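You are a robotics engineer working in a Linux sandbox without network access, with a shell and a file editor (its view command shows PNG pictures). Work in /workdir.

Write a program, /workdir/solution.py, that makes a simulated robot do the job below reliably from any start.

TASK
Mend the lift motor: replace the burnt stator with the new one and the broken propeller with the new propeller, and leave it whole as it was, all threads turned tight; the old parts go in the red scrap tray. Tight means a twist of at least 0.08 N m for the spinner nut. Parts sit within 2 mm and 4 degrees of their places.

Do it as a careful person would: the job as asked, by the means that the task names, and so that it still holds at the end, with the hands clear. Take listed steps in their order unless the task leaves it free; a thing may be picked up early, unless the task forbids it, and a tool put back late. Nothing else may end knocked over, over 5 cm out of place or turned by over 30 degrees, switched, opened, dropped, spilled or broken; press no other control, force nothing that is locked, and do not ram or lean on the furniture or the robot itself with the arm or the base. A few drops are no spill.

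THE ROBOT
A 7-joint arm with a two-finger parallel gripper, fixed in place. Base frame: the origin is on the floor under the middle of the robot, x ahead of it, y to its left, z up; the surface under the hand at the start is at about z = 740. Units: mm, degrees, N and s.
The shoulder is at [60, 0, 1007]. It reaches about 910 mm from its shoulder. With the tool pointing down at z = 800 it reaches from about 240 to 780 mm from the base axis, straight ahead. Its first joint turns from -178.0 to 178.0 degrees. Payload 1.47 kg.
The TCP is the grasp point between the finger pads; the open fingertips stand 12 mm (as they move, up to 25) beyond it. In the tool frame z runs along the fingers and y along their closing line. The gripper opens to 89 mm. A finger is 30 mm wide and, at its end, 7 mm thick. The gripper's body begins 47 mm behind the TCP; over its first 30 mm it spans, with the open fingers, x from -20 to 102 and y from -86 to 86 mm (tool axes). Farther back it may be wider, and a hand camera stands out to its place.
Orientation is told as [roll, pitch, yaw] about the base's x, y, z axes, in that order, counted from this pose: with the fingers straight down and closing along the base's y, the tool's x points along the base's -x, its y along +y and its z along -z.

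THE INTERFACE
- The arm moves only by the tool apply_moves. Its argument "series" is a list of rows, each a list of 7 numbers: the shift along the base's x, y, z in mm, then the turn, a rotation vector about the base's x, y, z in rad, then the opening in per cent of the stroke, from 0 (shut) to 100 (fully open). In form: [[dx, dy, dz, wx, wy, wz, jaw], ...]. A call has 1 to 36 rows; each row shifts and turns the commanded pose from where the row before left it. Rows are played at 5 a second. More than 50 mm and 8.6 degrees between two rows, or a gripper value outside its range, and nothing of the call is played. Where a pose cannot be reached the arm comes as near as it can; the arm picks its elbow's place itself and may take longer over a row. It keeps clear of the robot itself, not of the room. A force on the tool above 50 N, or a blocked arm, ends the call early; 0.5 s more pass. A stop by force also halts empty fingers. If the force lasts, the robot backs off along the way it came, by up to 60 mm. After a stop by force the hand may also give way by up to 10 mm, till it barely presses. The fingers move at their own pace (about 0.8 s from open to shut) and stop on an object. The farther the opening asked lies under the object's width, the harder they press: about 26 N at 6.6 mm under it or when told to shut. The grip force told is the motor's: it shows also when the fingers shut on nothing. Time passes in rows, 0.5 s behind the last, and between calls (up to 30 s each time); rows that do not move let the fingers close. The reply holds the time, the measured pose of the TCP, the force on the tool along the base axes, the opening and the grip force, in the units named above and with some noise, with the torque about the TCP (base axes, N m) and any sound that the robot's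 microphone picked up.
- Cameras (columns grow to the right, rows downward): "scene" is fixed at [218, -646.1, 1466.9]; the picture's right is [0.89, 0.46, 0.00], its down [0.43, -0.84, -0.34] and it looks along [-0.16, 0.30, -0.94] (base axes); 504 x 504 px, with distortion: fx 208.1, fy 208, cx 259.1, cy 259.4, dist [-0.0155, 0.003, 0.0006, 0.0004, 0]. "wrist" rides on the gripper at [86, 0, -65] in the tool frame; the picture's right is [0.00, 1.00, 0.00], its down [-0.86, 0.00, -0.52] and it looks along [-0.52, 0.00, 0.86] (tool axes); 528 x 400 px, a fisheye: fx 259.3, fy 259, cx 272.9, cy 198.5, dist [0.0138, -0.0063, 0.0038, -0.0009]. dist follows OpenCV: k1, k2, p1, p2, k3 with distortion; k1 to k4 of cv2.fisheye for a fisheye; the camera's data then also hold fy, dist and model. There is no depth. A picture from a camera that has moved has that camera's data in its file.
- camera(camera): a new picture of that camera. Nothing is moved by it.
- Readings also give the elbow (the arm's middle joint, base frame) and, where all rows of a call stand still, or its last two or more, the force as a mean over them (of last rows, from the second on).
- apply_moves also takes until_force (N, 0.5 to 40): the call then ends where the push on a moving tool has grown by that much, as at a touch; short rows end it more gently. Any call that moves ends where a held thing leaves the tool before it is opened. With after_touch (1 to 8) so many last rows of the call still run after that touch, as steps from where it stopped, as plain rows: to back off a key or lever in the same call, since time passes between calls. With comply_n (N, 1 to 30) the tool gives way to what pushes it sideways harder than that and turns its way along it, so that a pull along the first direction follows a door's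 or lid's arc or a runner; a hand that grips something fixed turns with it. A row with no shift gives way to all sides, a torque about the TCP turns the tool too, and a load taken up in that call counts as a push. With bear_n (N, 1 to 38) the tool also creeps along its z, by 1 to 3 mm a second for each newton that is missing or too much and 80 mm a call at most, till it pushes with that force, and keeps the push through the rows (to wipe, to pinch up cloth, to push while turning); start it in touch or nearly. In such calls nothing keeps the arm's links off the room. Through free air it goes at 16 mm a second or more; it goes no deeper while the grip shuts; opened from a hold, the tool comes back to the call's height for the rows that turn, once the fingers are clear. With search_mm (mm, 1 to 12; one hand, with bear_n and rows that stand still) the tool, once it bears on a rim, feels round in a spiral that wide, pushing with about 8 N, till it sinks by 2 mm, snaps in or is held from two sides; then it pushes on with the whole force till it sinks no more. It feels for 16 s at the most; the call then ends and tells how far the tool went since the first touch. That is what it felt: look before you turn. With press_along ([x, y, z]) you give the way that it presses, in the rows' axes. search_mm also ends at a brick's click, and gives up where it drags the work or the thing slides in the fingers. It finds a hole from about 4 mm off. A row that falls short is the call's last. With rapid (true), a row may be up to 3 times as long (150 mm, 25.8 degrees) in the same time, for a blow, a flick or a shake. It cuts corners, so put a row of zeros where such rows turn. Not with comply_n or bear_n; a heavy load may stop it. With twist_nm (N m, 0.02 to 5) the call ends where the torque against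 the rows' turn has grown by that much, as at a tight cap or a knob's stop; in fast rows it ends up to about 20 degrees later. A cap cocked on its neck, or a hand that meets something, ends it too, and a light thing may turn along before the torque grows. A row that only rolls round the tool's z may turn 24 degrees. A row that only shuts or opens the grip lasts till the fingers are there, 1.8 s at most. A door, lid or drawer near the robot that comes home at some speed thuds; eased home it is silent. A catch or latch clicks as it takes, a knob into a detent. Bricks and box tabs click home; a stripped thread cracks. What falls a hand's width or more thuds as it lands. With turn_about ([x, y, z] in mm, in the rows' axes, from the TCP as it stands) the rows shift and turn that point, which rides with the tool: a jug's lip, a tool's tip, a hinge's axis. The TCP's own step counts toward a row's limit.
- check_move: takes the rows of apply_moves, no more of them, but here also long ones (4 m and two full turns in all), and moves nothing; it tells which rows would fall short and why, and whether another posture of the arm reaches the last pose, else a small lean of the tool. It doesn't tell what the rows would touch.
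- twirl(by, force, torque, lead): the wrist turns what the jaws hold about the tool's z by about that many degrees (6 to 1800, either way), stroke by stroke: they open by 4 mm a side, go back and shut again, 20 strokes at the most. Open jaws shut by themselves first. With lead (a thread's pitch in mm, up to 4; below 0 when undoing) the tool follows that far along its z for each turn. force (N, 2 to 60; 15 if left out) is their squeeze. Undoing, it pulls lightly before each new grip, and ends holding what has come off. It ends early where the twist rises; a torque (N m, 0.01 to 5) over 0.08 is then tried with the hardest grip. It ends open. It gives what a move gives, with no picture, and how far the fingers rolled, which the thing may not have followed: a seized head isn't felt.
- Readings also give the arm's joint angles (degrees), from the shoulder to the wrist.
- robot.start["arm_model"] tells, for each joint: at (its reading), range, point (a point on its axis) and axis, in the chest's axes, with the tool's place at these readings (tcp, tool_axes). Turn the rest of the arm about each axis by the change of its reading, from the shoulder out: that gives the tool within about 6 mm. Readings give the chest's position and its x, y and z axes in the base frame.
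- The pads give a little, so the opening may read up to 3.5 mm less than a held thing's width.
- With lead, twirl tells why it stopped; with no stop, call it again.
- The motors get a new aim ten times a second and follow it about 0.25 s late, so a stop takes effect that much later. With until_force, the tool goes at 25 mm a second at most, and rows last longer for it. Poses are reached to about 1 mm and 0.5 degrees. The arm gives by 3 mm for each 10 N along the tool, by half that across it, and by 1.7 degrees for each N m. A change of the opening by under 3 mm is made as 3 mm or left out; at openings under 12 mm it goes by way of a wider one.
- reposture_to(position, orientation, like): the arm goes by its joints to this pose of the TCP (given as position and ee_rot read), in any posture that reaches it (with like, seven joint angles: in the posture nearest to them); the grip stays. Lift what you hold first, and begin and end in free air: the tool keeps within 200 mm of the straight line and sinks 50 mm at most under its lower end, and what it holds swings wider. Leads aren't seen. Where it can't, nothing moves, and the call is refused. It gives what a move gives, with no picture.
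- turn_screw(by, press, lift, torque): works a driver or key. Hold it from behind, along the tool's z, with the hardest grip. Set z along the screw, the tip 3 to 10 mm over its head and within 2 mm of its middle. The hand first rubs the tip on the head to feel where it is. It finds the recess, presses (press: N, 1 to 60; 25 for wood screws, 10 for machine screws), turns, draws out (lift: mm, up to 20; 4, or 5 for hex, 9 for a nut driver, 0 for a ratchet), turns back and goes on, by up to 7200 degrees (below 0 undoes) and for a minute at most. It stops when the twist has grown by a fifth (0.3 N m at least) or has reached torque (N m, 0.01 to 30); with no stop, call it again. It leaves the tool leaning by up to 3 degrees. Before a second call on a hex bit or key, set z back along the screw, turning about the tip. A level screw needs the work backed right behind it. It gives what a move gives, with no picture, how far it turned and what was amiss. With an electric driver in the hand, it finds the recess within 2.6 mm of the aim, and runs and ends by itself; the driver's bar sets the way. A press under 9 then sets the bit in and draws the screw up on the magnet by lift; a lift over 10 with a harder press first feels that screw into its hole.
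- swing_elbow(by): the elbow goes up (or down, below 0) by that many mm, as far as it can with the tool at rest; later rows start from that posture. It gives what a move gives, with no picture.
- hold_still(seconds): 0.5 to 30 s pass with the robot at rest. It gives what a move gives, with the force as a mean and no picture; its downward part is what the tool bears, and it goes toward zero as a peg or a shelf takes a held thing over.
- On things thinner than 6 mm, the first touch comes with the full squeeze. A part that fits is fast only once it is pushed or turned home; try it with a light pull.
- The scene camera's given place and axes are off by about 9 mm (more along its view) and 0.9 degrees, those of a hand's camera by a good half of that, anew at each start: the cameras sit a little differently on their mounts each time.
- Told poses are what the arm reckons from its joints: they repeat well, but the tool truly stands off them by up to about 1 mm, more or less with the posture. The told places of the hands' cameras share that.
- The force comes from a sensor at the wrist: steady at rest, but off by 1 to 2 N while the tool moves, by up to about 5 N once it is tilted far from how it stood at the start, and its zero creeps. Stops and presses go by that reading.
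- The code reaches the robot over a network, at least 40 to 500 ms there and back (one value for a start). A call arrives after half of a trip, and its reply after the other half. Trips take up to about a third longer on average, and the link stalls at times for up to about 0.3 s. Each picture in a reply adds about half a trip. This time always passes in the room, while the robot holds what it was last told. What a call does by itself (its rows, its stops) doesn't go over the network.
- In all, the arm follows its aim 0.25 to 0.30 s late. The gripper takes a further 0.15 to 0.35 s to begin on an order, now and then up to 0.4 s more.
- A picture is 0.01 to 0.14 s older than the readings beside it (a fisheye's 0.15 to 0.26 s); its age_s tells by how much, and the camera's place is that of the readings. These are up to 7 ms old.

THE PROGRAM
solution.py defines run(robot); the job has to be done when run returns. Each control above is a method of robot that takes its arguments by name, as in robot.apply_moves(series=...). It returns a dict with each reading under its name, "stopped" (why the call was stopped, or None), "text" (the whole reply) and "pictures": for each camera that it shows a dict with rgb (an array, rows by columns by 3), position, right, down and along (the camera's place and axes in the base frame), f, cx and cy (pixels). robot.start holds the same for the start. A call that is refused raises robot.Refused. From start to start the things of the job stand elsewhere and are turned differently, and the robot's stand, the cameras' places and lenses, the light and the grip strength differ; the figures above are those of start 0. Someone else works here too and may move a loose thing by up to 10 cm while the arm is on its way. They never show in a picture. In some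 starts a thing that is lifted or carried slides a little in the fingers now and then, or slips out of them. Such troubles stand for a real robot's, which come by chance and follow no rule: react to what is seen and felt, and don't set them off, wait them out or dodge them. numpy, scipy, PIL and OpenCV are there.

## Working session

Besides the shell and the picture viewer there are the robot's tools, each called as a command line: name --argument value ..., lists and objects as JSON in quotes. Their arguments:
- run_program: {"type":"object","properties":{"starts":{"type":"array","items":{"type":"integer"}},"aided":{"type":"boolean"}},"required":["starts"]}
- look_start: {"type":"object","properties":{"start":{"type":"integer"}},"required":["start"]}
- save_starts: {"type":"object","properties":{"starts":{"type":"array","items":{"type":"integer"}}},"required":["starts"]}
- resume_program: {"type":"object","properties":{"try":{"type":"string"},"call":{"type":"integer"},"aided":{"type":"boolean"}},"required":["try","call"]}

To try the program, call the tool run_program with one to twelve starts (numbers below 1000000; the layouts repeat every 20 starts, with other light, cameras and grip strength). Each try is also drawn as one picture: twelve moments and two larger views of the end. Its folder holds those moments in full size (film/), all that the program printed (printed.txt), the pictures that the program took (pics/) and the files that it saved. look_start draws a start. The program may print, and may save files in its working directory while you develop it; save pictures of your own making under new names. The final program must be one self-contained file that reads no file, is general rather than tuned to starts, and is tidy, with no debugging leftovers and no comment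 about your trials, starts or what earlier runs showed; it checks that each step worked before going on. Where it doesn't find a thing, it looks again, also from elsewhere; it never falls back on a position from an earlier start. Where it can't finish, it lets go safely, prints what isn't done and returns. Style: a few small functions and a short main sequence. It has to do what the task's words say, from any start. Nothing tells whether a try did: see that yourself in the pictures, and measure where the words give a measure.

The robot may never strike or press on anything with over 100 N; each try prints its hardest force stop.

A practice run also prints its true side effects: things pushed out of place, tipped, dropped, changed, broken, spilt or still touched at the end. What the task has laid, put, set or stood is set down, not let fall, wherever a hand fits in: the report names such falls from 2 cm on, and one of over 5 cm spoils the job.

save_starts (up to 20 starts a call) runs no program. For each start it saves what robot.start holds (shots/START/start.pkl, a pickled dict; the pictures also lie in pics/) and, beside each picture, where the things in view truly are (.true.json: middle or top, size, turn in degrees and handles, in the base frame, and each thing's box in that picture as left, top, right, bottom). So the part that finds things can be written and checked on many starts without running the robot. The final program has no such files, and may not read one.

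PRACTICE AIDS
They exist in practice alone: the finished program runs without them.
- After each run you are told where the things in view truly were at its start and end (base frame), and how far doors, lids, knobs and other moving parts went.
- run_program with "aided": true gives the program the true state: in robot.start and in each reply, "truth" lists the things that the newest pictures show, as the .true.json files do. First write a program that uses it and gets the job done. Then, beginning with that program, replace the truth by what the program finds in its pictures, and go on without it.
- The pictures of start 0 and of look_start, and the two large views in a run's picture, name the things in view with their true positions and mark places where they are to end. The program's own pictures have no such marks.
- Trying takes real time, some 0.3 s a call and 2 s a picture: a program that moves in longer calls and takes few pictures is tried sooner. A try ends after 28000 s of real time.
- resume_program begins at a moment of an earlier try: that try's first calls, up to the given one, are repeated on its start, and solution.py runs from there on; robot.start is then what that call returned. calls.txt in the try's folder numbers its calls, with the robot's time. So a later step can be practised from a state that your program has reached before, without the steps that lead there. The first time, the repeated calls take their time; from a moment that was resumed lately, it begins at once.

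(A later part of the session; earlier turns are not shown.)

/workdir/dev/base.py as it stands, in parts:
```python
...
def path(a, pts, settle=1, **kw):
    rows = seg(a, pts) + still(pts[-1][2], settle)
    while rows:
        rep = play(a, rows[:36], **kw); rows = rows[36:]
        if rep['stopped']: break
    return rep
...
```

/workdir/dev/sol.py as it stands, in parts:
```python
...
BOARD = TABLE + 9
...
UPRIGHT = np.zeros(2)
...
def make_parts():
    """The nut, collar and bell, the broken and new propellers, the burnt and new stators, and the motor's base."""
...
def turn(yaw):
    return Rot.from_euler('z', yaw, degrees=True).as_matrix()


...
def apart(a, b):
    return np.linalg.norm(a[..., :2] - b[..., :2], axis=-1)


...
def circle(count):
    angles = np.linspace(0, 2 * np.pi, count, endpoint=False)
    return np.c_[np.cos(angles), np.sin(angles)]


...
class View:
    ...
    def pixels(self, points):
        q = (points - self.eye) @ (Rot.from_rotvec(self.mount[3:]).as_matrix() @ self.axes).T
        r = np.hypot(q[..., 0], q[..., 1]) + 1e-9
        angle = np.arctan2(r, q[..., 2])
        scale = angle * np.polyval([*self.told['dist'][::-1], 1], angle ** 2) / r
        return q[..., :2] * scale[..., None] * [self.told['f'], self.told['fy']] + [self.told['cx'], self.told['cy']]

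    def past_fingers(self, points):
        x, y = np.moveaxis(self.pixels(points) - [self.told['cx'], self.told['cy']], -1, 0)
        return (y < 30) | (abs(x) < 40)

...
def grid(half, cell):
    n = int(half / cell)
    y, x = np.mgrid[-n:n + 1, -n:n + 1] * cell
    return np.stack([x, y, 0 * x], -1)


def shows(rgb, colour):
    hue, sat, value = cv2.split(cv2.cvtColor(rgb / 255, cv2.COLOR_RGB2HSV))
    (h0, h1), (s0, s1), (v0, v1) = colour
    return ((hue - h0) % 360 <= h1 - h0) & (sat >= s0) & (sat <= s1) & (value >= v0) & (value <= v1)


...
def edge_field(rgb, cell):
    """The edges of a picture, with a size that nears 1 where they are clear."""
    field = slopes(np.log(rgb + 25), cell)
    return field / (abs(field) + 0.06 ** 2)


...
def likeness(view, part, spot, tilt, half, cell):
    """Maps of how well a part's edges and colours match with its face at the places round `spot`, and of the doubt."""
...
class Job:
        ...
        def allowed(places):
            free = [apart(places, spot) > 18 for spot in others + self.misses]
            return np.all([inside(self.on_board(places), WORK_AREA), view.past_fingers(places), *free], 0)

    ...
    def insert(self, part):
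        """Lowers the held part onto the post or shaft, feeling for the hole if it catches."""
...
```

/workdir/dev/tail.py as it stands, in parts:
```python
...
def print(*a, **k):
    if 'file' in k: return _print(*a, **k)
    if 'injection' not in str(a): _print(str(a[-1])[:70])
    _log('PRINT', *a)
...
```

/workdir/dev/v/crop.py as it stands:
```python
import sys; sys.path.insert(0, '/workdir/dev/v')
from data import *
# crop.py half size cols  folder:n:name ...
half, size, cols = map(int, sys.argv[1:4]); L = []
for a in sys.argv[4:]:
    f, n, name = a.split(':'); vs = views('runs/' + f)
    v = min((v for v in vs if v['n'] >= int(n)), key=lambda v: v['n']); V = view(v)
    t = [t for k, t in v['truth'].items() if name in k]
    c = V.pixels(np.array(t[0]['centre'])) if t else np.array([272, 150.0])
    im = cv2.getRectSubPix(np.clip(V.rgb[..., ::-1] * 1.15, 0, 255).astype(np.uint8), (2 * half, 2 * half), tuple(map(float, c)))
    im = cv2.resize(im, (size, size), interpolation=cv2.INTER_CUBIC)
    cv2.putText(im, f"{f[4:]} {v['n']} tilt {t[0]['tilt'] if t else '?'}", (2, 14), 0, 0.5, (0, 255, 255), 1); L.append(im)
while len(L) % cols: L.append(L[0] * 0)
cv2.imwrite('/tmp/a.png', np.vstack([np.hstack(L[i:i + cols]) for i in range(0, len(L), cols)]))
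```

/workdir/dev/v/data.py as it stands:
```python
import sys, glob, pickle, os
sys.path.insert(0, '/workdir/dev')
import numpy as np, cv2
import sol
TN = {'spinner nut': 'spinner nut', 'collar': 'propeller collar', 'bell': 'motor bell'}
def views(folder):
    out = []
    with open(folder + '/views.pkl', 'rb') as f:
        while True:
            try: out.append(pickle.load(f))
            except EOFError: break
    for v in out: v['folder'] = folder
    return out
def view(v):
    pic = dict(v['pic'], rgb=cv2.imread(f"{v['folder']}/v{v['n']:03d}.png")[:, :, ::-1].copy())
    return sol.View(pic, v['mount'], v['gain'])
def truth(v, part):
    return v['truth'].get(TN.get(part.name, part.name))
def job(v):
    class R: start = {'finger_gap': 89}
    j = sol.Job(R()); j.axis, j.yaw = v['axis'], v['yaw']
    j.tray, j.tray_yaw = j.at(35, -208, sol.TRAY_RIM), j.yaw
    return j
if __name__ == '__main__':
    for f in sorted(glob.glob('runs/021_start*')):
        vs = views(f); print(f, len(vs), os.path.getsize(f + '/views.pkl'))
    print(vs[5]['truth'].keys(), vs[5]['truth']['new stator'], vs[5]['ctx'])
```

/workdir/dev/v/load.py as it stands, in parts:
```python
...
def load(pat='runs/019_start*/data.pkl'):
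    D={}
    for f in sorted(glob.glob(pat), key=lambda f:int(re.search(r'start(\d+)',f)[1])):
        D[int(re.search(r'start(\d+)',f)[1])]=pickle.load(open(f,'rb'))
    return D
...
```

```bash
cd /workdir; python3 - <<'E'
import sys; sys.path.insert(0,'dev/v')
from data import *
for f,lo in (('027_start12',0),('027_start1',0),('027_start2',0)):
    vs=[v for v in views('runs/'+f) if v['part']=='broken propeller']
    print(f,[(v['n'],v['ctx'][-1][:4]) for v in vs][:22])
E
sed -n 403,500p runs/027_start12/log.txt | grep -v " app " | cut -c1-150 | head -50
```

```text
027_start12 [(234, 'scra'), (247, 'sigh'), (249, 'scra'), (251, 'loca'), (253, 'meas'), (255, 'meas'), (257, 'loca'), (259, 'surv'), (261, 'loca'), (263, 'meas'), (265, 'meas'), (269, 'loca'), (271, 'surv'), (273, 'loca'), (275, 'meas'), (277, 'meas'), (281, 'sigh'), (283, 'scra'), (285, 'loca'), (287, 'meas'), (289, 'meas'), (291, 'loca')]
027_start1 [(412, 'scra'), (424, 'sigh'), (426, 'scra'), (428, 'loca'), (430, 'meas'), (432, 'meas'), (434, 'loca'), (436, 'surv'), (438, 'loca'), (440, 'meas'), (442, 'meas'), (444, 'surv'), (446, 'surv'), (448, 'surv'), (450, 'loca'), (452, 'meas'), (454, 'meas'), (457, 'loca'), (461, 'sigh'), (463, 'scra'), (465, 'loca'), (467, 'surv')]
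027_start2 [(220, 'scra'), (231, 'sigh'), (233, 'scra'), (235, 'loca'), (237, 'meas'), (239, 'meas'), (241, 'loca'), (243, 'surv'), (245, 'surv'), (249, 'loca'), (251, 'meas'), (253, 'meas'), (259, 'loca'), (261, 'surv'), (263, 'loca'), (265, 'meas'), (267, 'meas'), (269, 'surv'), (271, 'surv'), (273, 'loca'), (275, 'meas'), (277, 'meas')]
INJECT broken propeller 3 of 16
PRINT Setback: stopped by injection: the held thing left the tool
> recover
  247 camera TRUE [434.0, -525.0, 774.0] foot 769.0 yaw -168.0 tilt 0
  = pinpoint bell 0.67 [ 436.7 -472.   799. ] on 776 tilt [0. 0.] off 0.4
  = sight_motor [ 436.8 -471.6  820. ]
> scrap broken propeller
  249 camera TRUE [434.0, -525.0, 774.0] foot 769.0 yaw -168.0 tilt 0
  = find_patches 0.98 [ 314.4 -643.4  773. ] -45.0
> locate broken propeller
  251 camera TRUE [434.0, -525.0, 774.0] foot 769.0 yaw -168.0 tilt 0
  = pinpoint broken propeller 0.49 [ 366.8 -533.6  760. ] on 749 tilt [83.1 34.4] off 0.8
  = pinpoint broken propeller 0.32 [ 489.4 -523.   760. ] on 749 tilt [ 34.4 -83.1] off 17.5
  = pinpoint broken propeller 0.56 [ 450.2 -432.5  760. ] on 749 tilt [63.6 63.6] off 5.4
  = pinpoint broken propeller 0.43 [ 388.3 -525.2  760. ] on 749 tilt [ 0. 90.] off 2.7
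  = pinpoint broken propeller 0.56 [ 426.7 -472.8  812. ] on 801 tilt [63.6 63.6] off 10.1
  = search broken propeller True [ 356.6 -537.8  760. ] [83.1 34.4]
  253 camera TRUE [434.0, -525.0, 774.0] foot 769.0 yaw -168.0 tilt 0
  255 camera TRUE [434.0, -525.0, 774.0] foot 769.0 yaw -168.0 tilt 0
  = settle broken propeller 0.37 [ 379.3 -524.1  761.8] on 749 tilt [-6.4 79.4]
  = pinpoint broken propeller 0.32 [ 380.7 -523.4  761.8] on 749 tilt [-6.4 79.4] off 1.5
  = measure broken propeller FAILED
  257 camera TRUE [434.0, -525.0, 774.0] foot 769.0 yaw -168.0 tilt 0
  = pinpoint broken propeller 0.39 [ 404.7 -528.8  760. ] on 749 tilt [-34.4  83.1] off 15.2
  = pinpoint broken propeller 0.40 [ 475.5 -518.1  760. ] on 749 tilt [83.1 34.4] off 2.7
  = pinpoint broken propeller 0.39 [ 508.8 -509.1  760. ] on 749 tilt [83.1 34.4] off 11.0
  = pinpoint broken propeller 0.33 [ 247.1 -512.7  751. ] on 740 tilt [-90.   0.] off 15.5
  = pinpoint broken propeller 0.58 [ 438.1 -529.9  760. ] on 749 tilt [ 83.1 -34.4] off 3.7
  = search broken propeller False [ 381.5 -534.2  759.8] [-6.4 79.4]
> survey broken propeller
  259 camera TRUE [434.0, -525.0, 774.0] foot 769.0 yaw -168.0 tilt 0
  = pinpoint broken propeller 0.45 [ 431.4 -478.4  810. ] on 799 tilt [ 34.4 -83.1] off 8.2
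  = pinpoint broken propeller 0.34 [ 461.4 -530.3  760. ] on 749 tilt [ -0. -90.] off 10.9
  = pinpoint broken propeller 0.48 [ 443.  -466.7  810. ] on 799 tilt [ 83.1 -34.4] off 8.9
  = pinpoint broken propeller 0.53 [ 355.4 -540.5  776. ] on 765 tilt [-90.   0.] off 6.2
  = pinpoint broken propeller 0.47 [ 432.8 -462.4  810. ] on 799 tilt [-83.1  34.4] off 10.0
  = search broken propeller True [ 432.8 -462.5  810. ] [ 83.1 -34.4]
  261 camera TRUE [434.0, -525.0, 774.0] foot 769.0 yaw -168.0 tilt 0
  = pinpoint broken propeller 0.62 [ 403.3 -536.5  760. ] on 749 tilt [-83.1 -34.4] off 2.2
  = pinpoint broken propeller 0.41 [ 444.2 -526.1  778. ] on 767 tilt [ 34.4 -83.1] off 13.2
  = pinpoint broken propeller 0.35 [ 496.3 -518.7  760. ] on 749 tilt [ -0. -90.] off 14.2
  = pinpoint broken propeller 0.33 [ 428.6 -478.4  810. ] on 799 tilt [-90.   0.] off 10.7
  = search broken propeller True [ 413.5 -532.3  760. ] [-83.1 -34.4]
  263 camera TRUE [434.0, -525.0, 774.0] foot 769.0 yaw -168.0 tilt 0
  265 camera TRUE [434.0, -525.0, 774.0] foot 769.0 yaw -168.0 tilt 0
  = settle broken propeller 0.35 [ 419.9 -531.6  751.3] on 740 tilt [69.1 55.2]
  = pinpoint broken propeller 0.34 [ 419.9 -531.8  751.3] on 740 tilt [69.1 55.2] off 0.3
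  = measure broken propeller FAILED
  267 t622 rep 0 [ 387.2 -422.2 1014.4] [  0.1  -0.1 135. ] F [-0.5 -0.3  0.7] Tz -0.01 gap 59.6 j -1 0 -7 
  269 camera TRUE [434.0, -525.0, 774.0] foot 769.0 yaw -168.0 tilt 0
```

```bash
cd /workdir; python3 dev/v/crop.py 130 330 4 027_start12:251:broken 027_start12:257:broken 027_start12:259:broken 027_start12:265:broken 027_start1:428:broken 027_start1:432:broken 027_start1:436:broken 027_start1:450:broken 027_start2:235:broken 027_start2:243:broken 027_start2:245:broken 027_start2:249:broken
```

```text
(no output)
```

View /tmp/a.png

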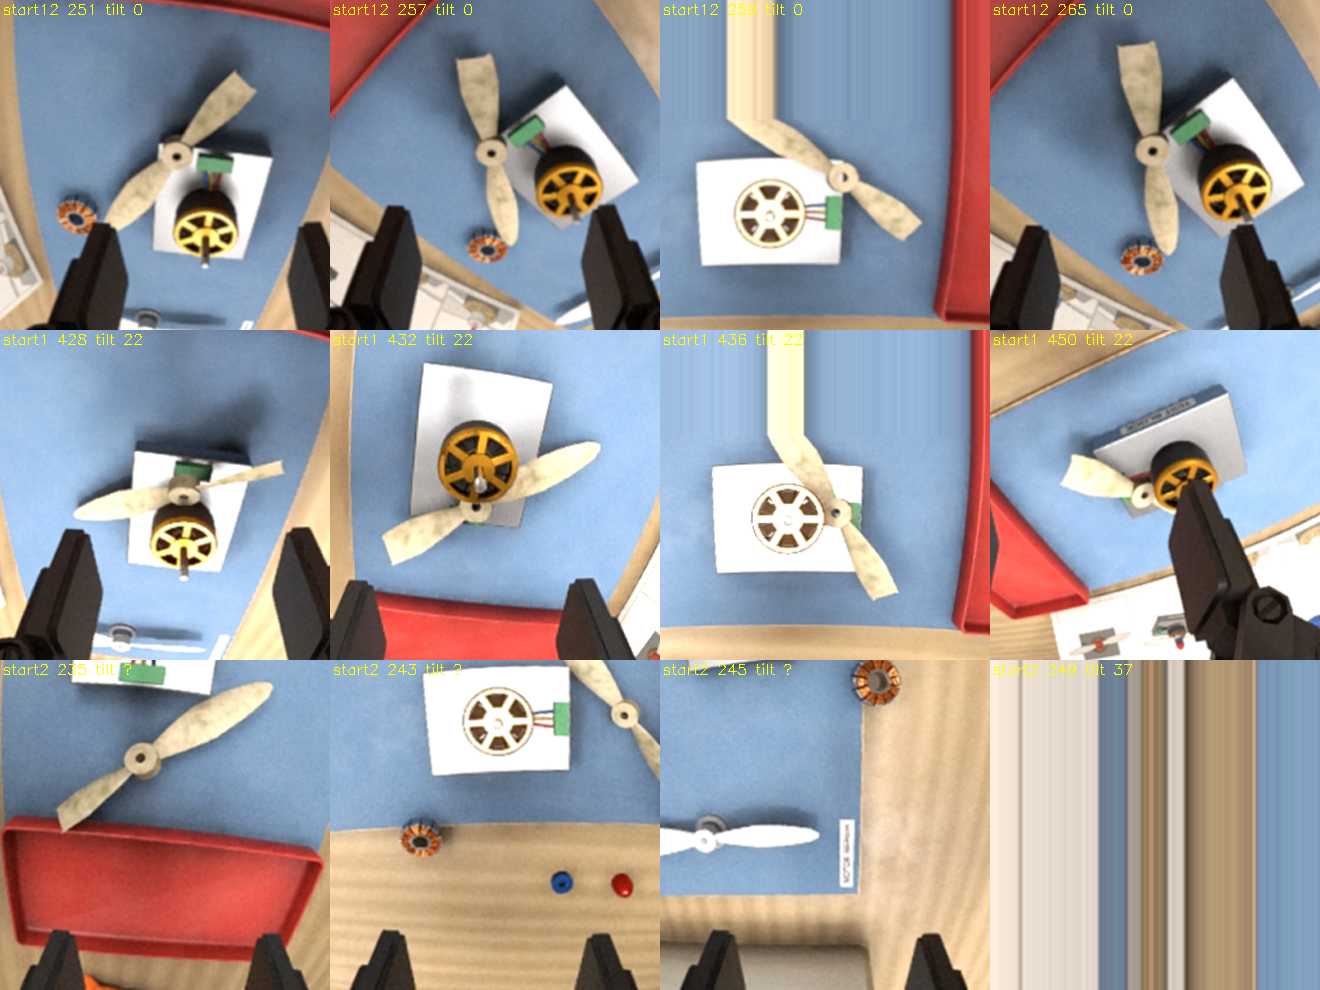

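```bash
cd /workdir; for s in 19 5; do echo "== $s"; grep -n "INJECT\|PRINT\|= locate\|> nudge\|> grasp\|> unscrew" runs/027_start$s/log.txt | grep -v "by injection" | sed 's/spinner //; s/ mid \[[^]]*\]//' | cut -c1-170 | head -26; done
```

```text
== 19
33:> unscrew
62:INJECT nut 6 of 16
87:  = locate nut [ 341.2 -533.1  749. ] tilt [0. 0.] head 0.0 TRUE [341.0, -533.0, 761.0] foot 749.0 yaw 95.0 tilt 0
88:> nudge nut
106:  = locate nut [ 354.2 -557.7  749. ] tilt [0. 0.] head 0.0 TRUE [354.0, -557.0, 761.0] foot 749.0 yaw 98.0 tilt 0
107:> nudge nut
124:  = locate nut [ 389.1 -588.2  749. ] tilt [0. 0.] head 0.0 TRUE [388.0, -587.0, 761.0] foot 749.0 yaw 133.0 tilt 0
125:> nudge nut
143:  = locate nut [ 390. -588.  749.] tilt [0. 0.] head 0.0 TRUE [388.0, -587.0, 761.0] foot 749.0 yaw 133.0 tilt 0
144:> grasp nut
147:PRINT Setback: the fingers met something over the nut
168:  = locate nut [ 389.8 -587.9  749. ] tilt [0. 0.] head 0.0 TRUE [388.0, -587.0, 761.0] foot 749.0 yaw 133.0 tilt 0
169:> nudge nut
188:  = locate nut [ 388.2 -586.5  749. ] tilt [0. 0.] head 0.0 TRUE [388.0, -587.0, 761.0] foot 749.0 yaw 133.0 tilt 0
189:> grasp nut
192:PRINT Setback: the fingers met something over the nut
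214:  = locate nut [ 389.9 -588.2  749. ] tilt [0. 0.] head 0.0 TRUE [388.0, -587.0, 761.0] foot 749.0 yaw 133.0 tilt 0
215:> nudge nut
233:  = locate nut [ 389.5 -588.7  749. ] tilt [0. 0.] head 0.0 TRUE [388.0, -587.0, 761.0] foot 749.0 yaw 133.0 tilt 0
234:> grasp nut
237:PRINT Setback: the fingers met something over the nut
258:  = locate nut [ 389.7 -588.1  749. ] tilt [0. 0.] head 0.0 TRUE [388.0, -587.0, 761.0] foot 749.0 yaw 133.0 tilt 0
259:> nudge nut
326:  = locate nut [ 265.7 -595.7  763.2] tilt [ 61.5 -59.8] head 45.8 TRUE [388.0, -587.0, 761.0] foot 749.0 yaw 133.0 tilt 0
327:> nudge nut
357:  = locate nut [ 285.2 -582.3  768.6] tilt [ 66.6 -63.6] head 46.3 TRUE [388.0, -587.0, 761.0] foot 749.0 yaw 133.0 tilt 0
== 5
32:> unscrew
61:INJECT nut 0 of 17
85:  = locate nut [ 472.  -507.7  826.3] tilt [0. 0.] head 0.0 TRUE [471.0, -507.0, 839.0] foot 826.0 yaw 114.0 tilt 0
86:> unscrew
136:PRINT Setback: the nut does not come off
145:> unscrew
195:PRINT Setback: the nut does not come off
204:> unscrew
254:PRINT Setback: the nut does not come off
263:> unscrew
311:INJECT nut 14 of 17
334:  = locate nut [ 261.9 -470.7  740. ] tilt [0. 0.] head 0.0 TRUE [259.0, -468.0, 749.0] foot 731.0 yaw 42.0 tilt 117
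335:> grasp nut
340:PRINT Setback: the nut is not in the fingers
361:  = locate nut [ 262.6 -471.6  740. ] tilt [0. 0.] head 0.0 TRUE [260.0, -469.0, 749.0] foot 731.0 yaw 41.0 tilt 117
362:> nudge nut
380:  = locate nut [ 307.4 -498.4  753.8] tilt [-40.8 106.5] head 201.0 TRUE [302.0, -487.0, 749.0] foot 731.0 yaw 12.0 tilt 117
381:> grasp nut
392:INJECT nut 4 of 27
415:  = locate nut [ 303.5 -496.3  753.4] tilt [-26. 107.] head 193.6 TRUE [300.0, -484.0, 749.0] foot 731.0 yaw -22.0 tilt 117
416:> grasp nut
441:  = locate nut [ 283.1 -322.   740. ] tilt [0. 0.] head 0.0 TRUE [282.0, -321.0, 752.0] foot 740.0 yaw 21.0 tilt 0
442:> grasp nut
454:> grasp collar
461:INJECT collar 6 of 15
483:  = locate collar [ 398.5 -477.1  749. ] tilt [0. 0.] head 0.0 TRUE [399.0, -477.0, 753.0] foot 749.0 yaw -126.0 tilt 0
```

```bash
cd /workdir; python3 - <<'E'
import sys; sys.path.insert(0,'dev/v')
from data import *
import collections
C=collections.defaultdict(set)
for f in sorted(glob.glob('runs/02[0-9]_start*')+glob.glob('runs/01[0-9]_start*')):
    if not os.path.exists(f+'/views.pkl'): continue
    for v in views(f):
        if v['ctx'][-1] not in('measure','locate','survey'): continue
        for k,t in v['truth'].items():
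            if k in ('spinner nut','propeller collar','motor bell','broken propeller','new propeller','burnt stator','new stator') and t['tilt']>3:
                C[k].add((f,t['tilt']))
for k in C: print(k, sorted(t for f,t in C[k]))
E
sed -n 86,104p runs/027_start5/log.txt | cut -c1-170; sed -n 303,312p runs/027_start5/log.txt | cut -c1-170; sed -n 144,147p runs/027_start19/log.txt | cut -c1-170; grep "= find_motor" runs/027_start19/log.txt
```

```text
new stator [6, 7, 19, 19, 19, 20, 21, 23, 23]
spinner nut [88, 88, 88, 90, 90, 90, 90, 90, 117, 117, 117, 117, 117, 117, 117]
motor bell [6, 10, 125, 125, 125, 125, 125, 136]
broken propeller [6, 7, 10, 12, 16, 16, 17, 17, 17, 18, 18, 18, 19, 20, 22, 23, 27, 29, 30, 31, 33, 35, 35, 37, 39, 82, 162, 163, 177, 179, 180, 180, 180, 180, 180]
new propeller [17, 23, 158, 161, 164, 174, 180]
propeller collar [26, 39, 41, 90, 90, 90, 90, 90, 180, 180, 180, 180, 180, 180]
burnt stator [6, 180, 180]
> unscrew
  55 t130 app 5 [ 471.  -507.2  853.1] [   0.2   -0.1 -135. ] F [-0.1  0.  -0.4] Tz 0.0 gap 33.5 j 15 -12 -90 
  56 t133 app 12 [ 471.3 -506.7  853.6] [  0.2  -0.3 -21.3] F [-0.1 -0.2  0. ] Tz 0.0 gap 29.5 j -29 23 138 
  57 t134 app 2 [ 471.7 -507.6  853.1] [  0.    0.2 -20.6] F [-0.6  1.8  1.1] Tz -0.01 gap 20.9 j -29 23 138 
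  58 t138 app 15 [ 471.8 -508.5  854.5] [  0.    0.2 -80.9] F [ 0.1 -0.3 -0.2] Tz -0.29 gap 20.2 j 24 -19 -140 
  59 t140 app 7 until=1.6 [ 471.8 -508.5  854.6] [ -0.1   0.2 -81. ] F [-0.5 -0.3 -0.2] Tz -0.05 gap 20.2 j 24 -19 -140 row 5: the force on the tool changed by as much a
  60 t143 app 14 [ 470.8 -508.8  854.1] [ -0.1  -0.1 -20.8] F [0.1 0.1 0.1] Tz 0.0 gap 30.2 j -30 24 138 
  61 t145 app 2 [ 471.9 -507.6  853.8] [  0.3   0.2 -21. ] F [-0.4 -1.3  0.1] Tz 0.0 gap 20.9 j -30 24 138 
  62 t148 app 15 [ 471.4 -507.   854.6] [  0.    0.4 -81.3] F [-2.1  0.9  0.4] Tz -0.27 gap 20.2 j 24 -18 -140 
  63 t150 app 9 until=2.2 [ 471.4 -507.   854.6] [  0.    0.4 -81.3] F [-1.5 -0.1 -0.1] Tz -0.06 gap 20.2 j 24 -18 -140 row 4: the force on the tool changed by as much a
  64 t154 app 14 [ 472.2 -507.3  854.9] [  0.1   0.2 -20.6] F [-0.4  0.   0. ] Tz 0.0 gap 29.9 j -31 24 137 
  65 t155 app 2 [ 471.1 -507.2  853.1] [  0.1   0.2 -20.9] F [-0.2  0.2 -0.2] Tz 0.0 gap 20.9 j -31 24 138 
  66 t159 app 15 [ 471.3 -507.   854.5] [  0.1  -0.1 -81.3] F [-0.4  0.3 -0. ] Tz -0.21 gap 20.2 j 23 -18 -140 
  67 t160 app 7 until=1.6 [ 471.3 -506.9  854.5] [  0.1  -0.1 -81.3] F [-0.4  0.1 -0.2] Tz -0.19 gap 20.2 j 23 -18 -140 row 3: the force on the tool changed by as much a
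  68 t164 app 14 [ 470.5 -507.9  854. ] [  0.   -0.1 -20.6] F [-0.2 -0.3  0.1] Tz 0.0 gap 29.9 j -32 25 137 
  69 t165 app 2 [ 471.6 -507.3  854.3] [  0.   -0.1 -20.9] F [-0.2 -0.4 -0.2] Tz -0.01 gap 20.9 j -32 25 137 
  70 t169 app 15 [ 471.2 -507.3  854.8] [ -0.1   0.4 -81.2] F [-1.5  0.6  0.5] Tz -0.24 gap 20.2 j 22 -17 -141 
  71 t170 app 8 until=1.6 [ 471.1 -507.2  854.8] [ -0.1   0.4 -81.1] F [ 0.  -0.4 -0.1] Tz -0.13 gap 20.2 j 22 -17 -141 row 3: the force on the tool changed by as much a
  72 t174 app 14 [ 471.6 -507.   854.7] [  0.1   0.1 -21.1] F [-0.5 -0.2  0.3] Tz 0.01 gap 29.9 j -32 25 138 
  253 t621 app 15 [ 470.9 -506.9  854.8] [ -0.1  -0.2 -81. ] F [-1.   0.2  0.7] Tz -0.09 gap 20.2 j 14 -11 -144 
  254 t622 app 9 until=2.2 [ 470.9 -506.9  854.8] [ -0.1  -0.2 -81. ] F [-0.4  0.3  0.8] Tz -0.06 gap 20.2 j 14 -11 -144 row 5: the force on the tool changed by as much a
  255 t626 app 14 [ 471.3 -507.   854.8] [  0.1  -0.1 -21. ] F [0.2 0.  0.8] Tz 0.0 gap 29.9 j -40 31 134 
  256 t628 app 2 [ 471.2 -507.4  853.6] [  0.2  -0.1 -20.9] F [0.4 2.2 0.4] Tz 0.0 gap 20.9 j -39 31 134 
  257 t632 app 15 [ 470.7 -508.   854.3] [  0.   -0.1 -81. ] F [ 0.4 -0.9  0.5] Tz -0.07 gap 20.2 j 14 -11 -144 
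  258 t634 app 9 until=2.1 [ 471.7 -507.9  859.5] [  0.   -0.1 -80.9] F [0.2 0.  0.4] Tz 0.0 gap 20.2 j 14 -11 -144 
  259 t635 app 2 [ 471.6 -507.5  876. ] [  0.   -0.1 -80.9] F [ 0.4  0.  -0.1] Tz 0.02 gap 20.2 j 14 -10 -145 
> lay
INJECT spinner nut 14 of 17
  260 t640 app 19 [ 268.7 -488.9  807.7] [   0.     0.1 -134.8] F [ 0.1 -0.2  0.5] Tz 0.02 gap 0.0 j 2 -1 -111 injection: the held thing left the tool
> grasp spinner nut
  86 t218 app 3 [ 389.9 -588.2  853.8] [ 0.   0.  45.2] F [-0.2 -0.2  0. ] Tz 0.02 gap 34.4 j -15 12 68 
  87 t221 app 16 until=4 [ 389.7 -588.7  828.9] [ 0.1  0.  45.2] F [-0.2 -0.1  1.4] Tz 0.02 gap 34.4 j -15 13 68 row 8: the force on the tool changed by as much a
PRINT Setback: the fingers met something over the spinner nut
  = find_motor [ 436.8 -542.4  820. ] -45.0 mount [6.2 1.9 9. ] [ 0.1 -0.1  0. ] gain [110.2  97.4  92.3] blade 53.0
```

```bash
mkdir -p /workdir/dev/v && cd /workdir && cat > dev/v/props.py <<'E'
import sys; sys.path.insert(0, '/workdir/dev/v')
from data import *
def cases():
    """per distinct resting pose of a prop: the search views and the pairs of close views"""
    out = {}
    for f in sorted(glob.glob('/workdir/runs/0[123][0-9]_start*')):
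        if not os.path.exists(f + '/views.pkl'): continue
        vs = views(f)
        for k, v in enumerate(vs):
            if not v['part'] or 'propeller' not in v['part'] or not v['ctx'] or v['ctx'][-1] not in ('locate', 'survey', 'measure'): continue
            t = v['truth'].get(v['part'])
            if not t: continue
            key = (os.path.basename(f), v['part'], *(int(c // 4) for c in t['centre']))
            c = out.setdefault(key, dict(t=t, far=[], pairs=[]))
            if v['ctx'][-1] != 'measure': c['far'].append(v)
            elif vs[k - 1]['ctx'][-1] == 'measure' and vs[k - 1]['n'] >= v['n'] - 3: c['pairs'].append((vs[k - 1], v))
    return out
def hub(t, name):
    a = np.radians(t['yaw']); c = np.array(t['centre'], float)
    return c
if __name__ == '__main__':
    C = cases(); pickle.dump(C, open('/tmp/props.pkl', 'wb'))
    print(len(C), sum(len(c['far']) for c in C.values()), sum(len(c['pairs']) for c in C.values()))
    import collections
    print(collections.Counter((k[1], 0 if c['t']['tilt'] < 4 or c['t']['tilt'] > 176 else 1, round(c['t']['foot_top_z'][0]) if c['t']['tilt'] < 4 or c['t']['tilt'] > 176 else 0) for k, c in C.items()))
    print(next(iter(C.values()))['t'])
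E
python3 dev/v/props.py
```

```text
103 1093 314
Counter({('broken propeller', 0, 749): 30, ('broken propeller', 1, 0): 27, ('new propeller', 0, 761): 18, ('broken propeller', 0, 753): 8, ('new propeller', 1, 0): 6, ('broken propeller', 0, 769): 4, ('broken propeller', 0, 740): 4, ('new propeller', 0, 749): 2, ('broken propeller', 0, 736): 1, ('new propeller', 0, 740): 1, ('broken propeller', 0, 748): 1, ('broken propeller', 0, 747): 1})
{'name': 'new propeller', 'centre': [539.0, -433.0, 766.0], 'size': [202.0, 24.0, 11.0], 'yaw': 135.0, 'tilt': 0, 'foot_top_z': [761.0, 772.0]}
```

```bash
cd /workdir && cat > dev/v/pf.py <<'E'
import sys; sys.path.insert(0, '/workdir/dev/v')
from data import *
from sol import *
from scipy.optimize import differential_evolution
C = pickle.load(open('/tmp/props.pkl', 'rb'))
parts = {p.name: p for p in make_parts()}
def lines(short, twist=18.0, prof=([14, 48, 72, 93, 102], [6, 12, 10.5, 7, 2])):
    out = []
    for r in (np.arange(15, 100, 4.0), -np.arange(15, short, 4.0)):
        side = np.interp(abs(r), *prof)
        out += [np.c_[r, s * side, twist * s * side / r] for s in (1, -1)]
    out += [np.c_[rad * circle(n), np.full(n, 5.5)][np.r_[:n, 0]] for rad, n in ((10.8, 24), (3.4, 16))]
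    return np.vstack([l[:-1] for l in out]), np.vstack([l[1:] for l in out])
def place(points, poses):
    R = Rot.from_euler('xyz', poses[:, 3:], degrees=True).as_matrix()
    return points @ R.transpose(0, 2, 1) + poses[:, None, :3]
def edge_score(view, field, a, b):
    pa, pb = view.pixels(a), view.pixels(b)
    mid, d = np.float32((pa + pb) / 2), (pb - pa) @ [1, 1j]
    f = cv2.remap(np.float32(np.dstack([field.real, field.imag])), mid, None, cv2.INTER_LINEAR) @ [1, 1j]
    return -(f * np.conj(d / abs(d)) ** 2).real
if __name__ == '__main__':
    for name in ('new propeller', 'broken propeller'):
      S = {}
      for k, c in list(C.items()):
        t = c['t']
        if k[1] != name or t['tilt'] > 1 or not c['pairs'] or len(S.get(0, [])) > 9: continue
        V = [view(v) for v in c['pairs'][0]]; F = [edge_field(v.rgb, 1.0) for v in V]
        for tw in (-25, -18, -10, 0, 10, 18, 25):
            A, B = lines(68, tw)
            def cost(x):
                return -np.mean([edge_score(v, f, place(A, x.T), place(B, x.T)).mean(1) for v, f in zip(V, F)], 0)
            best = None
            for flip in (0, 180):
                y = t['yaw'] + flip; cen = np.array(t['centre']) - (15 * turn(y)[:, 0] if 'bro' in name else 0)
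                x0 = np.r_[cen, 0, 0, y]; w = np.array([3, 3, 2, 1, 1, 2])
                r = differential_evolution(cost, np.c_[x0 - w, x0 + w], vectorized=True, updating='deferred', popsize=6, maxiter=15, polish=False, seed=0)
                if best is None or r.fun < best[0]: best = (r.fun, flip, r.x - x0)
            S.setdefault(tw, []).append(-best[0])
        print(k[0], best[1], best[2].round(1), end='; ')
      print(); print(name, {tw: round(np.mean(s), 3) for tw, s in S.items()})
E
time python3 dev/v/pf.py
```

```text
022_start1 180 [ 0.1 -0.8  0.6 -0.8 -0.1  0.3]; 022_start10 180 [ 0.4 -0.1  0.4 -0.4 -0.8  0. ]; 022_start10 180 [ 0.6 -0.2  1.   0.9  0.7  0.4]; 022_start5 180 [-0.6 -0.6 -0.9 -1.  -0.1  0.3]; 022_start7 180 [-2.5 -1.2 -0.6 -0.9 -0.2  0. ]; 022_start9 0 [ 0.3  0.5  0.6  0.8 -1.  -0.2]; 024_start16 180 [ 0.8 -0.8  0.5 -1.   0.2 -0.6]; 024_start18 180 [ 0.7 -0.5  0.4 -1.  -0.7 -0.2]; 025_start14 180 [-0.3  0.1  0.5 -0.9 -0.  -0.2]; 025_start16 180 [ 0.9 -0.6  0.3 -0.9  0.  -0.4]; 
new propeller {-25: np.float64(0.504), -18: np.float64(0.53), -10: np.float64(0.562), 0: np.float64(0.646), 10: np.float64(0.796), 18: np.float64(0.796), 25: np.float64(0.715)}
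022_start14 180 [ 0.2 -0.   1.   0.6  0.9  0.4]; 022_start19 180 [ 0.1  0.1  2.  -0.9  0.   0.1]; 025_start1 180 [ 0.1 -0.8  1.3  0.9  0.3 -0.5]; 025_start12 180 [0.9 0.1 0.9 1.  0.5 0.1]; 025_start14 180 [-0.8 -0.4  0.1 -0.9  0.2 -0.3]; 025_start17 180 [ 0.  -1.   0.6  0.8  0.3  0.9]; 025_start17 180 [-0.2 -1.1  0.6  1.  -0.7 -0.8]; 025_start17 180 [-0.6 -0.8  0.9 -0.4  0.8 -0.7]; 025_start19 180 [ 0.7 -0.5  1.1  0.8  0.3 -0.4]; 025_start19 180 [-0.  -0.4 -0.2 -0.1 -0.   0. ]; 
broken propeller {-25: np.float64(0.524), -18: np.float64(0.548), -10: np.float64(0.58), 0: np.float64(0.671), 10: np.float64(0.816), 18: np.float64(0.816), 25: np.float64(0.739)}
real	0m20.014s
user	0m19.891s
sys	0m0.224s
```

```bash
cd /workdir && cat > dev/v/pf2.py <<'E'
from pf import *
A, B = lines(68, 14)
for name in ('new propeller', 'broken propeller'):
    got = []
    for k, c in list(C.items()):
        t = c['t']
        if k[1] != name or t['tilt'] > 1 or not c['pairs'] or len(got) > 9: continue
        V = [view(v) for v in c['pairs'][0]]; F = [edge_field(v.rgb, 1.0) for v in V]
        cost = lambda x: -np.mean([edge_score(v, f, place(A, x.T), place(B, x.T)).mean(1) for v, f in zip(V, F)], 0)
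        y = t['yaw'] + 180; cen = np.array(t['centre']) - (15 * turn(y)[:, 0] if 'bro' in name else 0)
        x0 = np.r_[cen, 0, 0, y]; w = np.array([3, 3, 2, .1, .1, 2])
        r = differential_evolution(cost, np.c_[x0 - w, x0 + w], vectorized=True, updating='deferred', popsize=8, maxiter=25, polish=False, seed=0)
        got.append((V, F, r.x))
    ys, zs = np.meshgrid(np.arange(0, 15, 0.25), np.arange(-7, 7.1, 0.5))
    for r in (-96, -88, -76, -70, -64, 14, 18, 24, 32, 40, 48, 56, 64, 72, 80, 88, 94, 99):
        row = []
        for s in (1, -1):
            a = np.c_[np.full(ys.size, r - 1.0), s * ys.ravel(), zs.ravel()]; b = a + [2, 0, 0]
            sc = np.mean([edge_score(v, f * (abs(f) > 0) * abs(f) ** 3, place(a, x[None]), place(b, x[None]))[0] for V, F, x in got for v, f in zip(V, F)], 0)
            row.append(f'{a[sc.argmax(), 1]:.1f},{a[sc.argmax(), 2]:.1f} ({sc.max():.2f})')
        print(name[:3], r, *row, end=' | ')
    print()
E
cd dev/v && time python3 pf2.py
```

```text
new -96 8.0,-5.5 (0.34) -7.2,0.5 (0.40) | new -88 7.8,-1.5 (0.70) -7.8,2.5 (0.61) | new -76 10.0,-2.5 (0.77) -12.5,-6.0 (0.45) | new -70 10.8,-3.0 (0.84) -10.8,4.5 (0.44) | new -64 11.2,-3.0 (0.86) -11.0,5.0 (0.42) | new 14 6.0,3.0 (0.80) -6.2,-2.5 (0.76) | new 18 6.8,3.5 (0.79) -7.2,-3.0 (0.77) | new 24 8.2,3.5 (0.82) -8.2,-3.0 (0.78) | new 32 9.8,4.0 (0.83) -9.8,-3.5 (0.78) | new 40 11.0,4.5 (0.87) -11.0,-3.5 (0.77) | new 48 12.0,4.5 (0.86) -12.0,-4.0 (0.80) | new 56 11.5,4.0 (0.85) -11.5,-3.5 (0.77) | new 64 11.0,3.5 (0.85) -11.2,-3.0 (0.80) | new 72 10.5,3.0 (0.88) -10.5,-2.5 (0.77) | new 80 9.2,2.5 (0.84) -9.2,-2.0 (0.74) | new 88 7.8,2.0 (0.78) -7.8,-1.5 (0.75) | new 94 6.0,0.5 (0.45) -6.0,-0.5 (0.46) | new 99 3.0,0.0 (0.30) -3.0,0.0 (0.42) | 
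bro -96 9.5,-6.5 (0.06) -10.0,1.5 (0.02) | bro -88 7.2,-7.0 (0.05) -12.2,7.0 (0.04) | bro -76 14.8,-5.0 (0.04) -12.8,-1.5 (0.10) | bro -70 12.0,-5.0 (0.14) -11.2,3.0 (0.24) | bro -64 11.2,-3.5 (0.69) -11.2,4.5 (0.80) | bro 14 6.0,3.0 (0.65) -6.0,-2.0 (0.57) | bro 18 6.8,3.5 (0.63) -6.8,-3.0 (0.62) | bro 24 8.0,4.0 (0.67) -8.2,-3.0 (0.61) | bro 32 9.5,4.0 (0.73) -9.8,-3.5 (0.62) | bro 40 10.8,4.5 (0.70) -11.0,-4.0 (0.65) | bro 48 12.0,4.5 (0.66) -12.0,-4.0 (0.63) | bro 56 11.5,4.0 (0.75) -11.8,-3.0 (0.59) | bro 64 11.0,3.5 (0.75) -11.2,-2.5 (0.69) | bro 72 10.5,3.0 (0.78) -10.8,-2.5 (0.70) | bro 80 9.2,2.0 (0.71) -9.2,-1.5 (0.68) | bro 88 7.8,1.5 (0.67) -8.0,-1.5 (0.64) | bro 94 6.8,0.5 (0.50) -6.2,-3.5 (0.42) | bro 99 5.2,-1.0 (0.22) -3.2,-0.5 (0.19) | 
real	0m8.444s
user	0m8.319s
sys	0m0.292s
```

```bash
cd /workdir && cat > dev/v/pf3.py <<'E'
from pf import *
import time
def model():
    out = []
    for r in (np.arange(14, 95, 4.0), -np.arange(14, 68, 4.0)):
        side, rise = np.interp(abs(r), [14, 48, 72, 94], [6, 12, 10.5, 6.5]), np.interp(abs(r), [14, 48, 94], [2.8, 4.2, 1])
        out += [np.c_[r, s * side, s * rise * np.sign(r)] for s in (1, -1)]
    out += [np.c_[rad * circle(n), np.full(n, 5.5)][np.r_[:n, 0]] for rad, n in ((10.8, 20), (3.4, 20))]
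    return np.vstack([l[:-1] for l in out]), np.vstack([l[1:] for l in out])
A, B = model(); NB = len(A) - 40
MID = np.c_[np.r_[14:90:4, -66:-13:4], np.zeros((33, 2))]
def scorer(view, part):
    f = edge_field(view.rgb, 1.0); tint = np.float32(shows(view.rgb, part.pieces[0][0]))
    def score(poses, split=False):
        e = edge_score(view, f, place(A, poses), place(B, poses))
        t = cv2.remap(tint, np.float32(view.pixels(place(MID, poses))), None, cv2.INTER_LINEAR).mean(1)
        if split: return e[:, :NB].mean(1), e[:, NB:NB + 20].mean(1), e[:, NB + 20:].mean(1), t
        return e.mean(1) + 0.5 * np.minimum(t - 0.6, 0)
    return score
def true_hub(t, name):
    c = np.array(t['centre'], float)
    return c + (15 * turn(t['yaw'])[:, 0] if 'bro' in name else 0)
def ray_miss(view, p, q):
    d = (p - view.eye); d /= np.linalg.norm(d); w = q - view.eye
    return np.linalg.norm(w - (w @ d) * d)
def hubs(view, part, centre, half, allowed, count=40):
    places = centre + grid(half, 1.5)
    edges, tint, doubt = likeness(view, part, centre, UPRIGHT, half, 1.5)
    score = (edges + tint - doubt + 1) * allowed(places)
    for _ in range(count):
        place = places.reshape(-1, 3)[score.argmax()]
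        score[apart(places, place) < 10] = 0
        yield place
if __name__ == '__main__':
    ranks = []
    for k, c in C.items():
        part = parts[k[1]]; h = true_hub(c['t'], k[1])
        for v in c['far'][:2]:
            V = view(v); px = V.pixels(h)
            if not (20 < px[0] < 508 and 20 < px[1] < 380 and V.past_fingers(h)): continue
            half = 125 if v['ctx'][-1] == 'locate' else 280
            H = list(hubs(V, part, np.array([*h[:2] + [23, -31], BOARD + 11]), half, V.past_fingers))
            m = [ray_miss(V, p, h + [0, 0, 5.5]) for p in H]
            r = next((i for i, d in enumerate(m) if d < 5), -1)
            ranks.append(r)
            if r < 0 or r > 4: print(k[0], v['n'], v['ctx'][-1], k[1][:3], 'tilt', c['t']['tilt'], 'rank', r, f'{min(m):.1f}')
    print(len(ranks), np.bincount(np.array(ranks) + 1))
E
cd dev/v && time python3 pf3.py
```

```text
027_start1 434 locate bro tilt 22 rank 9 0.4
140 [  0 128  10   1   0   0   0   0   0   0   1]
real	0m16.594s
user	0m16.389s
sys	0m0.336s
```

```bash
cd /workdir && cat > dev/v/pf4.py <<'E'
from pf3 import *
def fit(scores, eye, hub, heading, reach, it=30, pop=15, spread=20):
    ray = (hub - eye) / (hub - eye)[2]
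    def poses(x): return np.c_[hub + np.c_[x[0], x[1], 0 * x[0]] + x[2][:, None] * ray, x[3], x[4], heading + x[5]]
    w = np.array([reach, reach, 25, 90, 28, spread])
    r = differential_evolution(lambda x: -np.mean([s(poses(x)) for s in scores], 0), np.c_[-w, w], x0=np.zeros(6), vectorized=True, updating='deferred', popsize=pop, maxiter=it, polish=False, seed=0, tol=0)
    return -r.fun, poses(r.x[:, None])[0]
HEAD = np.arange(0, 360, 2.0)
def scan(score, hub):
    P = np.c_[np.tile(hub, (len(HEAD), 1)), 0 * HEAD, 0 * HEAD, HEAD]
    s = score(P); return s.max(), HEAD[s.argmax()]
if __name__ == '__main__':
    T, Fs = [], []; t0 = time.time()
    for k, c in C.items():
        part = parts[k[1]]; h = true_hub(c['t'], k[1])
        for v in c['far'][:2]:
            V = view(v); px = V.pixels(h)
            if not (20 < px[0] < 508 and 20 < px[1] < 380 and V.past_fingers(h)): continue
            half = 125 if v['ctx'][-1] == 'locate' else 280
            H = list(hubs(V, part, np.array([*h[:2] + [23, -31], BOARD + 11]), half, V.past_fingers, 12))
            sc = scorer(V, part)
            S = [scan(sc, p - [0, 0, 5.5]) for p in H]
            ok = np.array([ray_miss(V, p, h + [0, 0, 5.5]) < 6 for p in H]); s = np.array([x[0] for x in S])
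            T.append(s[ok].max()); Fs.append(s[~ok].max())
            if T[-1] < Fs[-1] + 0.08 or T[-1] < 0.35: print(k[0], v['n'], v['ctx'][-1], k[1][:3], 'tilt', c['t']['tilt'], f'true {T[-1]:.2f} false {Fs[-1]:.2f}')
    print(len(T), np.percentile(T, [0, 5, 25, 50]).round(2), np.percentile(Fs, [50, 75, 95, 100]).round(2), time.time() - t0)
E
cd dev/v && time python3 pf4.py
```

```text
026_start1 173 locate bro tilt 10 true 0.23 false 0.34
026_start1 179 locate bro tilt 10 true 0.15 false 0.17
026_start1 334 locate bro tilt 39 true 0.42 false 0.37
026_start10 152 locate bro tilt 82 true 0.06 false 0.28
026_start10 154 survey bro tilt 82 true 0.39 false 0.32
140 [0.06 0.42 0.6  0.76] [0.27 0.31 0.36 0.4 ] 21.954306840896606
real	0m23.034s
user	0m22.566s
sys	0m0.821s
```

```bash
cd /workdir && cat > dev/v/pf5.py <<'E'
from pf4 import *
rng = np.random.default_rng(0); L = []; E = []; t0 = time.time()
for k, c in C.items():
    part = parts[k[1]]; h = true_hub(c['t'], k[1]); t = c['t']
    if t['tilt'] < 2 and rng.random() < 0.7: continue
    pairs = [p for p in c['pairs'] if all(20 < view(v).pixels(h)[0] < 508 and 20 < view(v).pixels(h)[1] < 300 and np.linalg.norm(view(v).eye - h) < 230 for v in p)]
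    if not pairs: continue
    V = [view(v) for v in pairs[0]]; S = [scorer(v, part) for v in V]
    guess = h + rng.normal(0, 5, 3); guess[2] = BOARD + 11
    H = list(hubs(V[1], part, guess, 45, lambda p: 1, 4))
    best = None
    for p in sorted(H, key=lambda p: -scan(S[1], p - [0, 0, 5.5])[0])[:1]:
        r = fit(S, V[1].eye, p - [0, 0, 5.5] + (p - V[1].eye) / (p - V[1].eye)[2] * 12, scan(S[1], p - [0, 0, 5.5])[1], 6, it=60)
        if best is None or r[0] > best[0]: best = r
    s, x = best; R = Rot.from_euler('xyz', x[3:], degrees=True).as_matrix()
    tilt = np.degrees(np.arccos(R[2, 2])); tt = min(t['tilt'], 180 - t['tilt'])
    cen = x[:3] + (15 * R[:, 0] if 'bro' in k[1] else 0)
    e = (np.linalg.norm((cen - t['centre'])[:2]), (cen - t['centre'])[2], tilt - tt); E.append((s, *e))
    if e[0] > 3 or abs(e[1]) > 3 or abs(e[2]) > 7 or s < 0.5: print(k[0], pairs[0][1]['n'], k[1][:3], 'tilt', tt, f'score {s:.2f} xy {e[0]:.1f} z {e[1]:.1f} tilt {e[2]:.0f}', x[3:].round())
print(len(E), time.time() - t0); print(np.percentile(np.abs(E), [5, 50, 90], axis=0).round(2))
E
cd dev/v && time python3 pf5.py; cd /workdir; python3 dev/v/crop.py 130 330 3 026_start1:173:broken 026_start1:179:broken 026_start10:152:broken
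```

```text
022_start9 401 new tilt 6 score 0.52 xy 4.2 z 6.8 tilt 1 [ 5.  5. -0.]
025_start1 115 bro tilt 17 score 0.77 xy 30.0 z -4.8 tilt -1 [ 12.  11. 184.]
025_start6 129 bro tilt 20 score 0.20 xy 29.5 z -34.0 tilt -4 [ 10. -12.  61.]
026_start1 177 bro tilt 10 score 0.18 xy 42.0 z -66.9 tilt 64 [-73. -17.  69.]
026_start1 338 bro tilt 39 score 0.52 xy 13.1 z -3.8 tilt 14 [ 53.  -9. 312.]
026_start10 176 bro tilt 82 score 0.51 xy 28.5 z -0.6 tilt -2 [ 80.  -1. 180.]
026_start4 383 bro tilt 18 score 0.31 xy 24.3 z 2.7 tilt 33 [51.  3. 85.]
026_start4 436 bro tilt 16 score 0.31 xy 57.4 z 40.5 tilt 40 [-56.  -4. 268.]
027_start1 859 bro tilt 0 score 0.74 xy 29.6 z -0.3 tilt 0 [ -0.   0. 131.]
027_start10 185 bro tilt 0 score 0.80 xy 29.9 z -0.4 tilt 1 [ -1.  -0. 179.]
63 56.75594663619995
[[ 0.33  0.27  0.17  0.21]
 [ 0.84  0.89  0.63  1.01]
 [ 0.9  27.62  2.66  2.6 ]]
real	0m57.795s
user	0m56.538s
sys	0m1.260s
```

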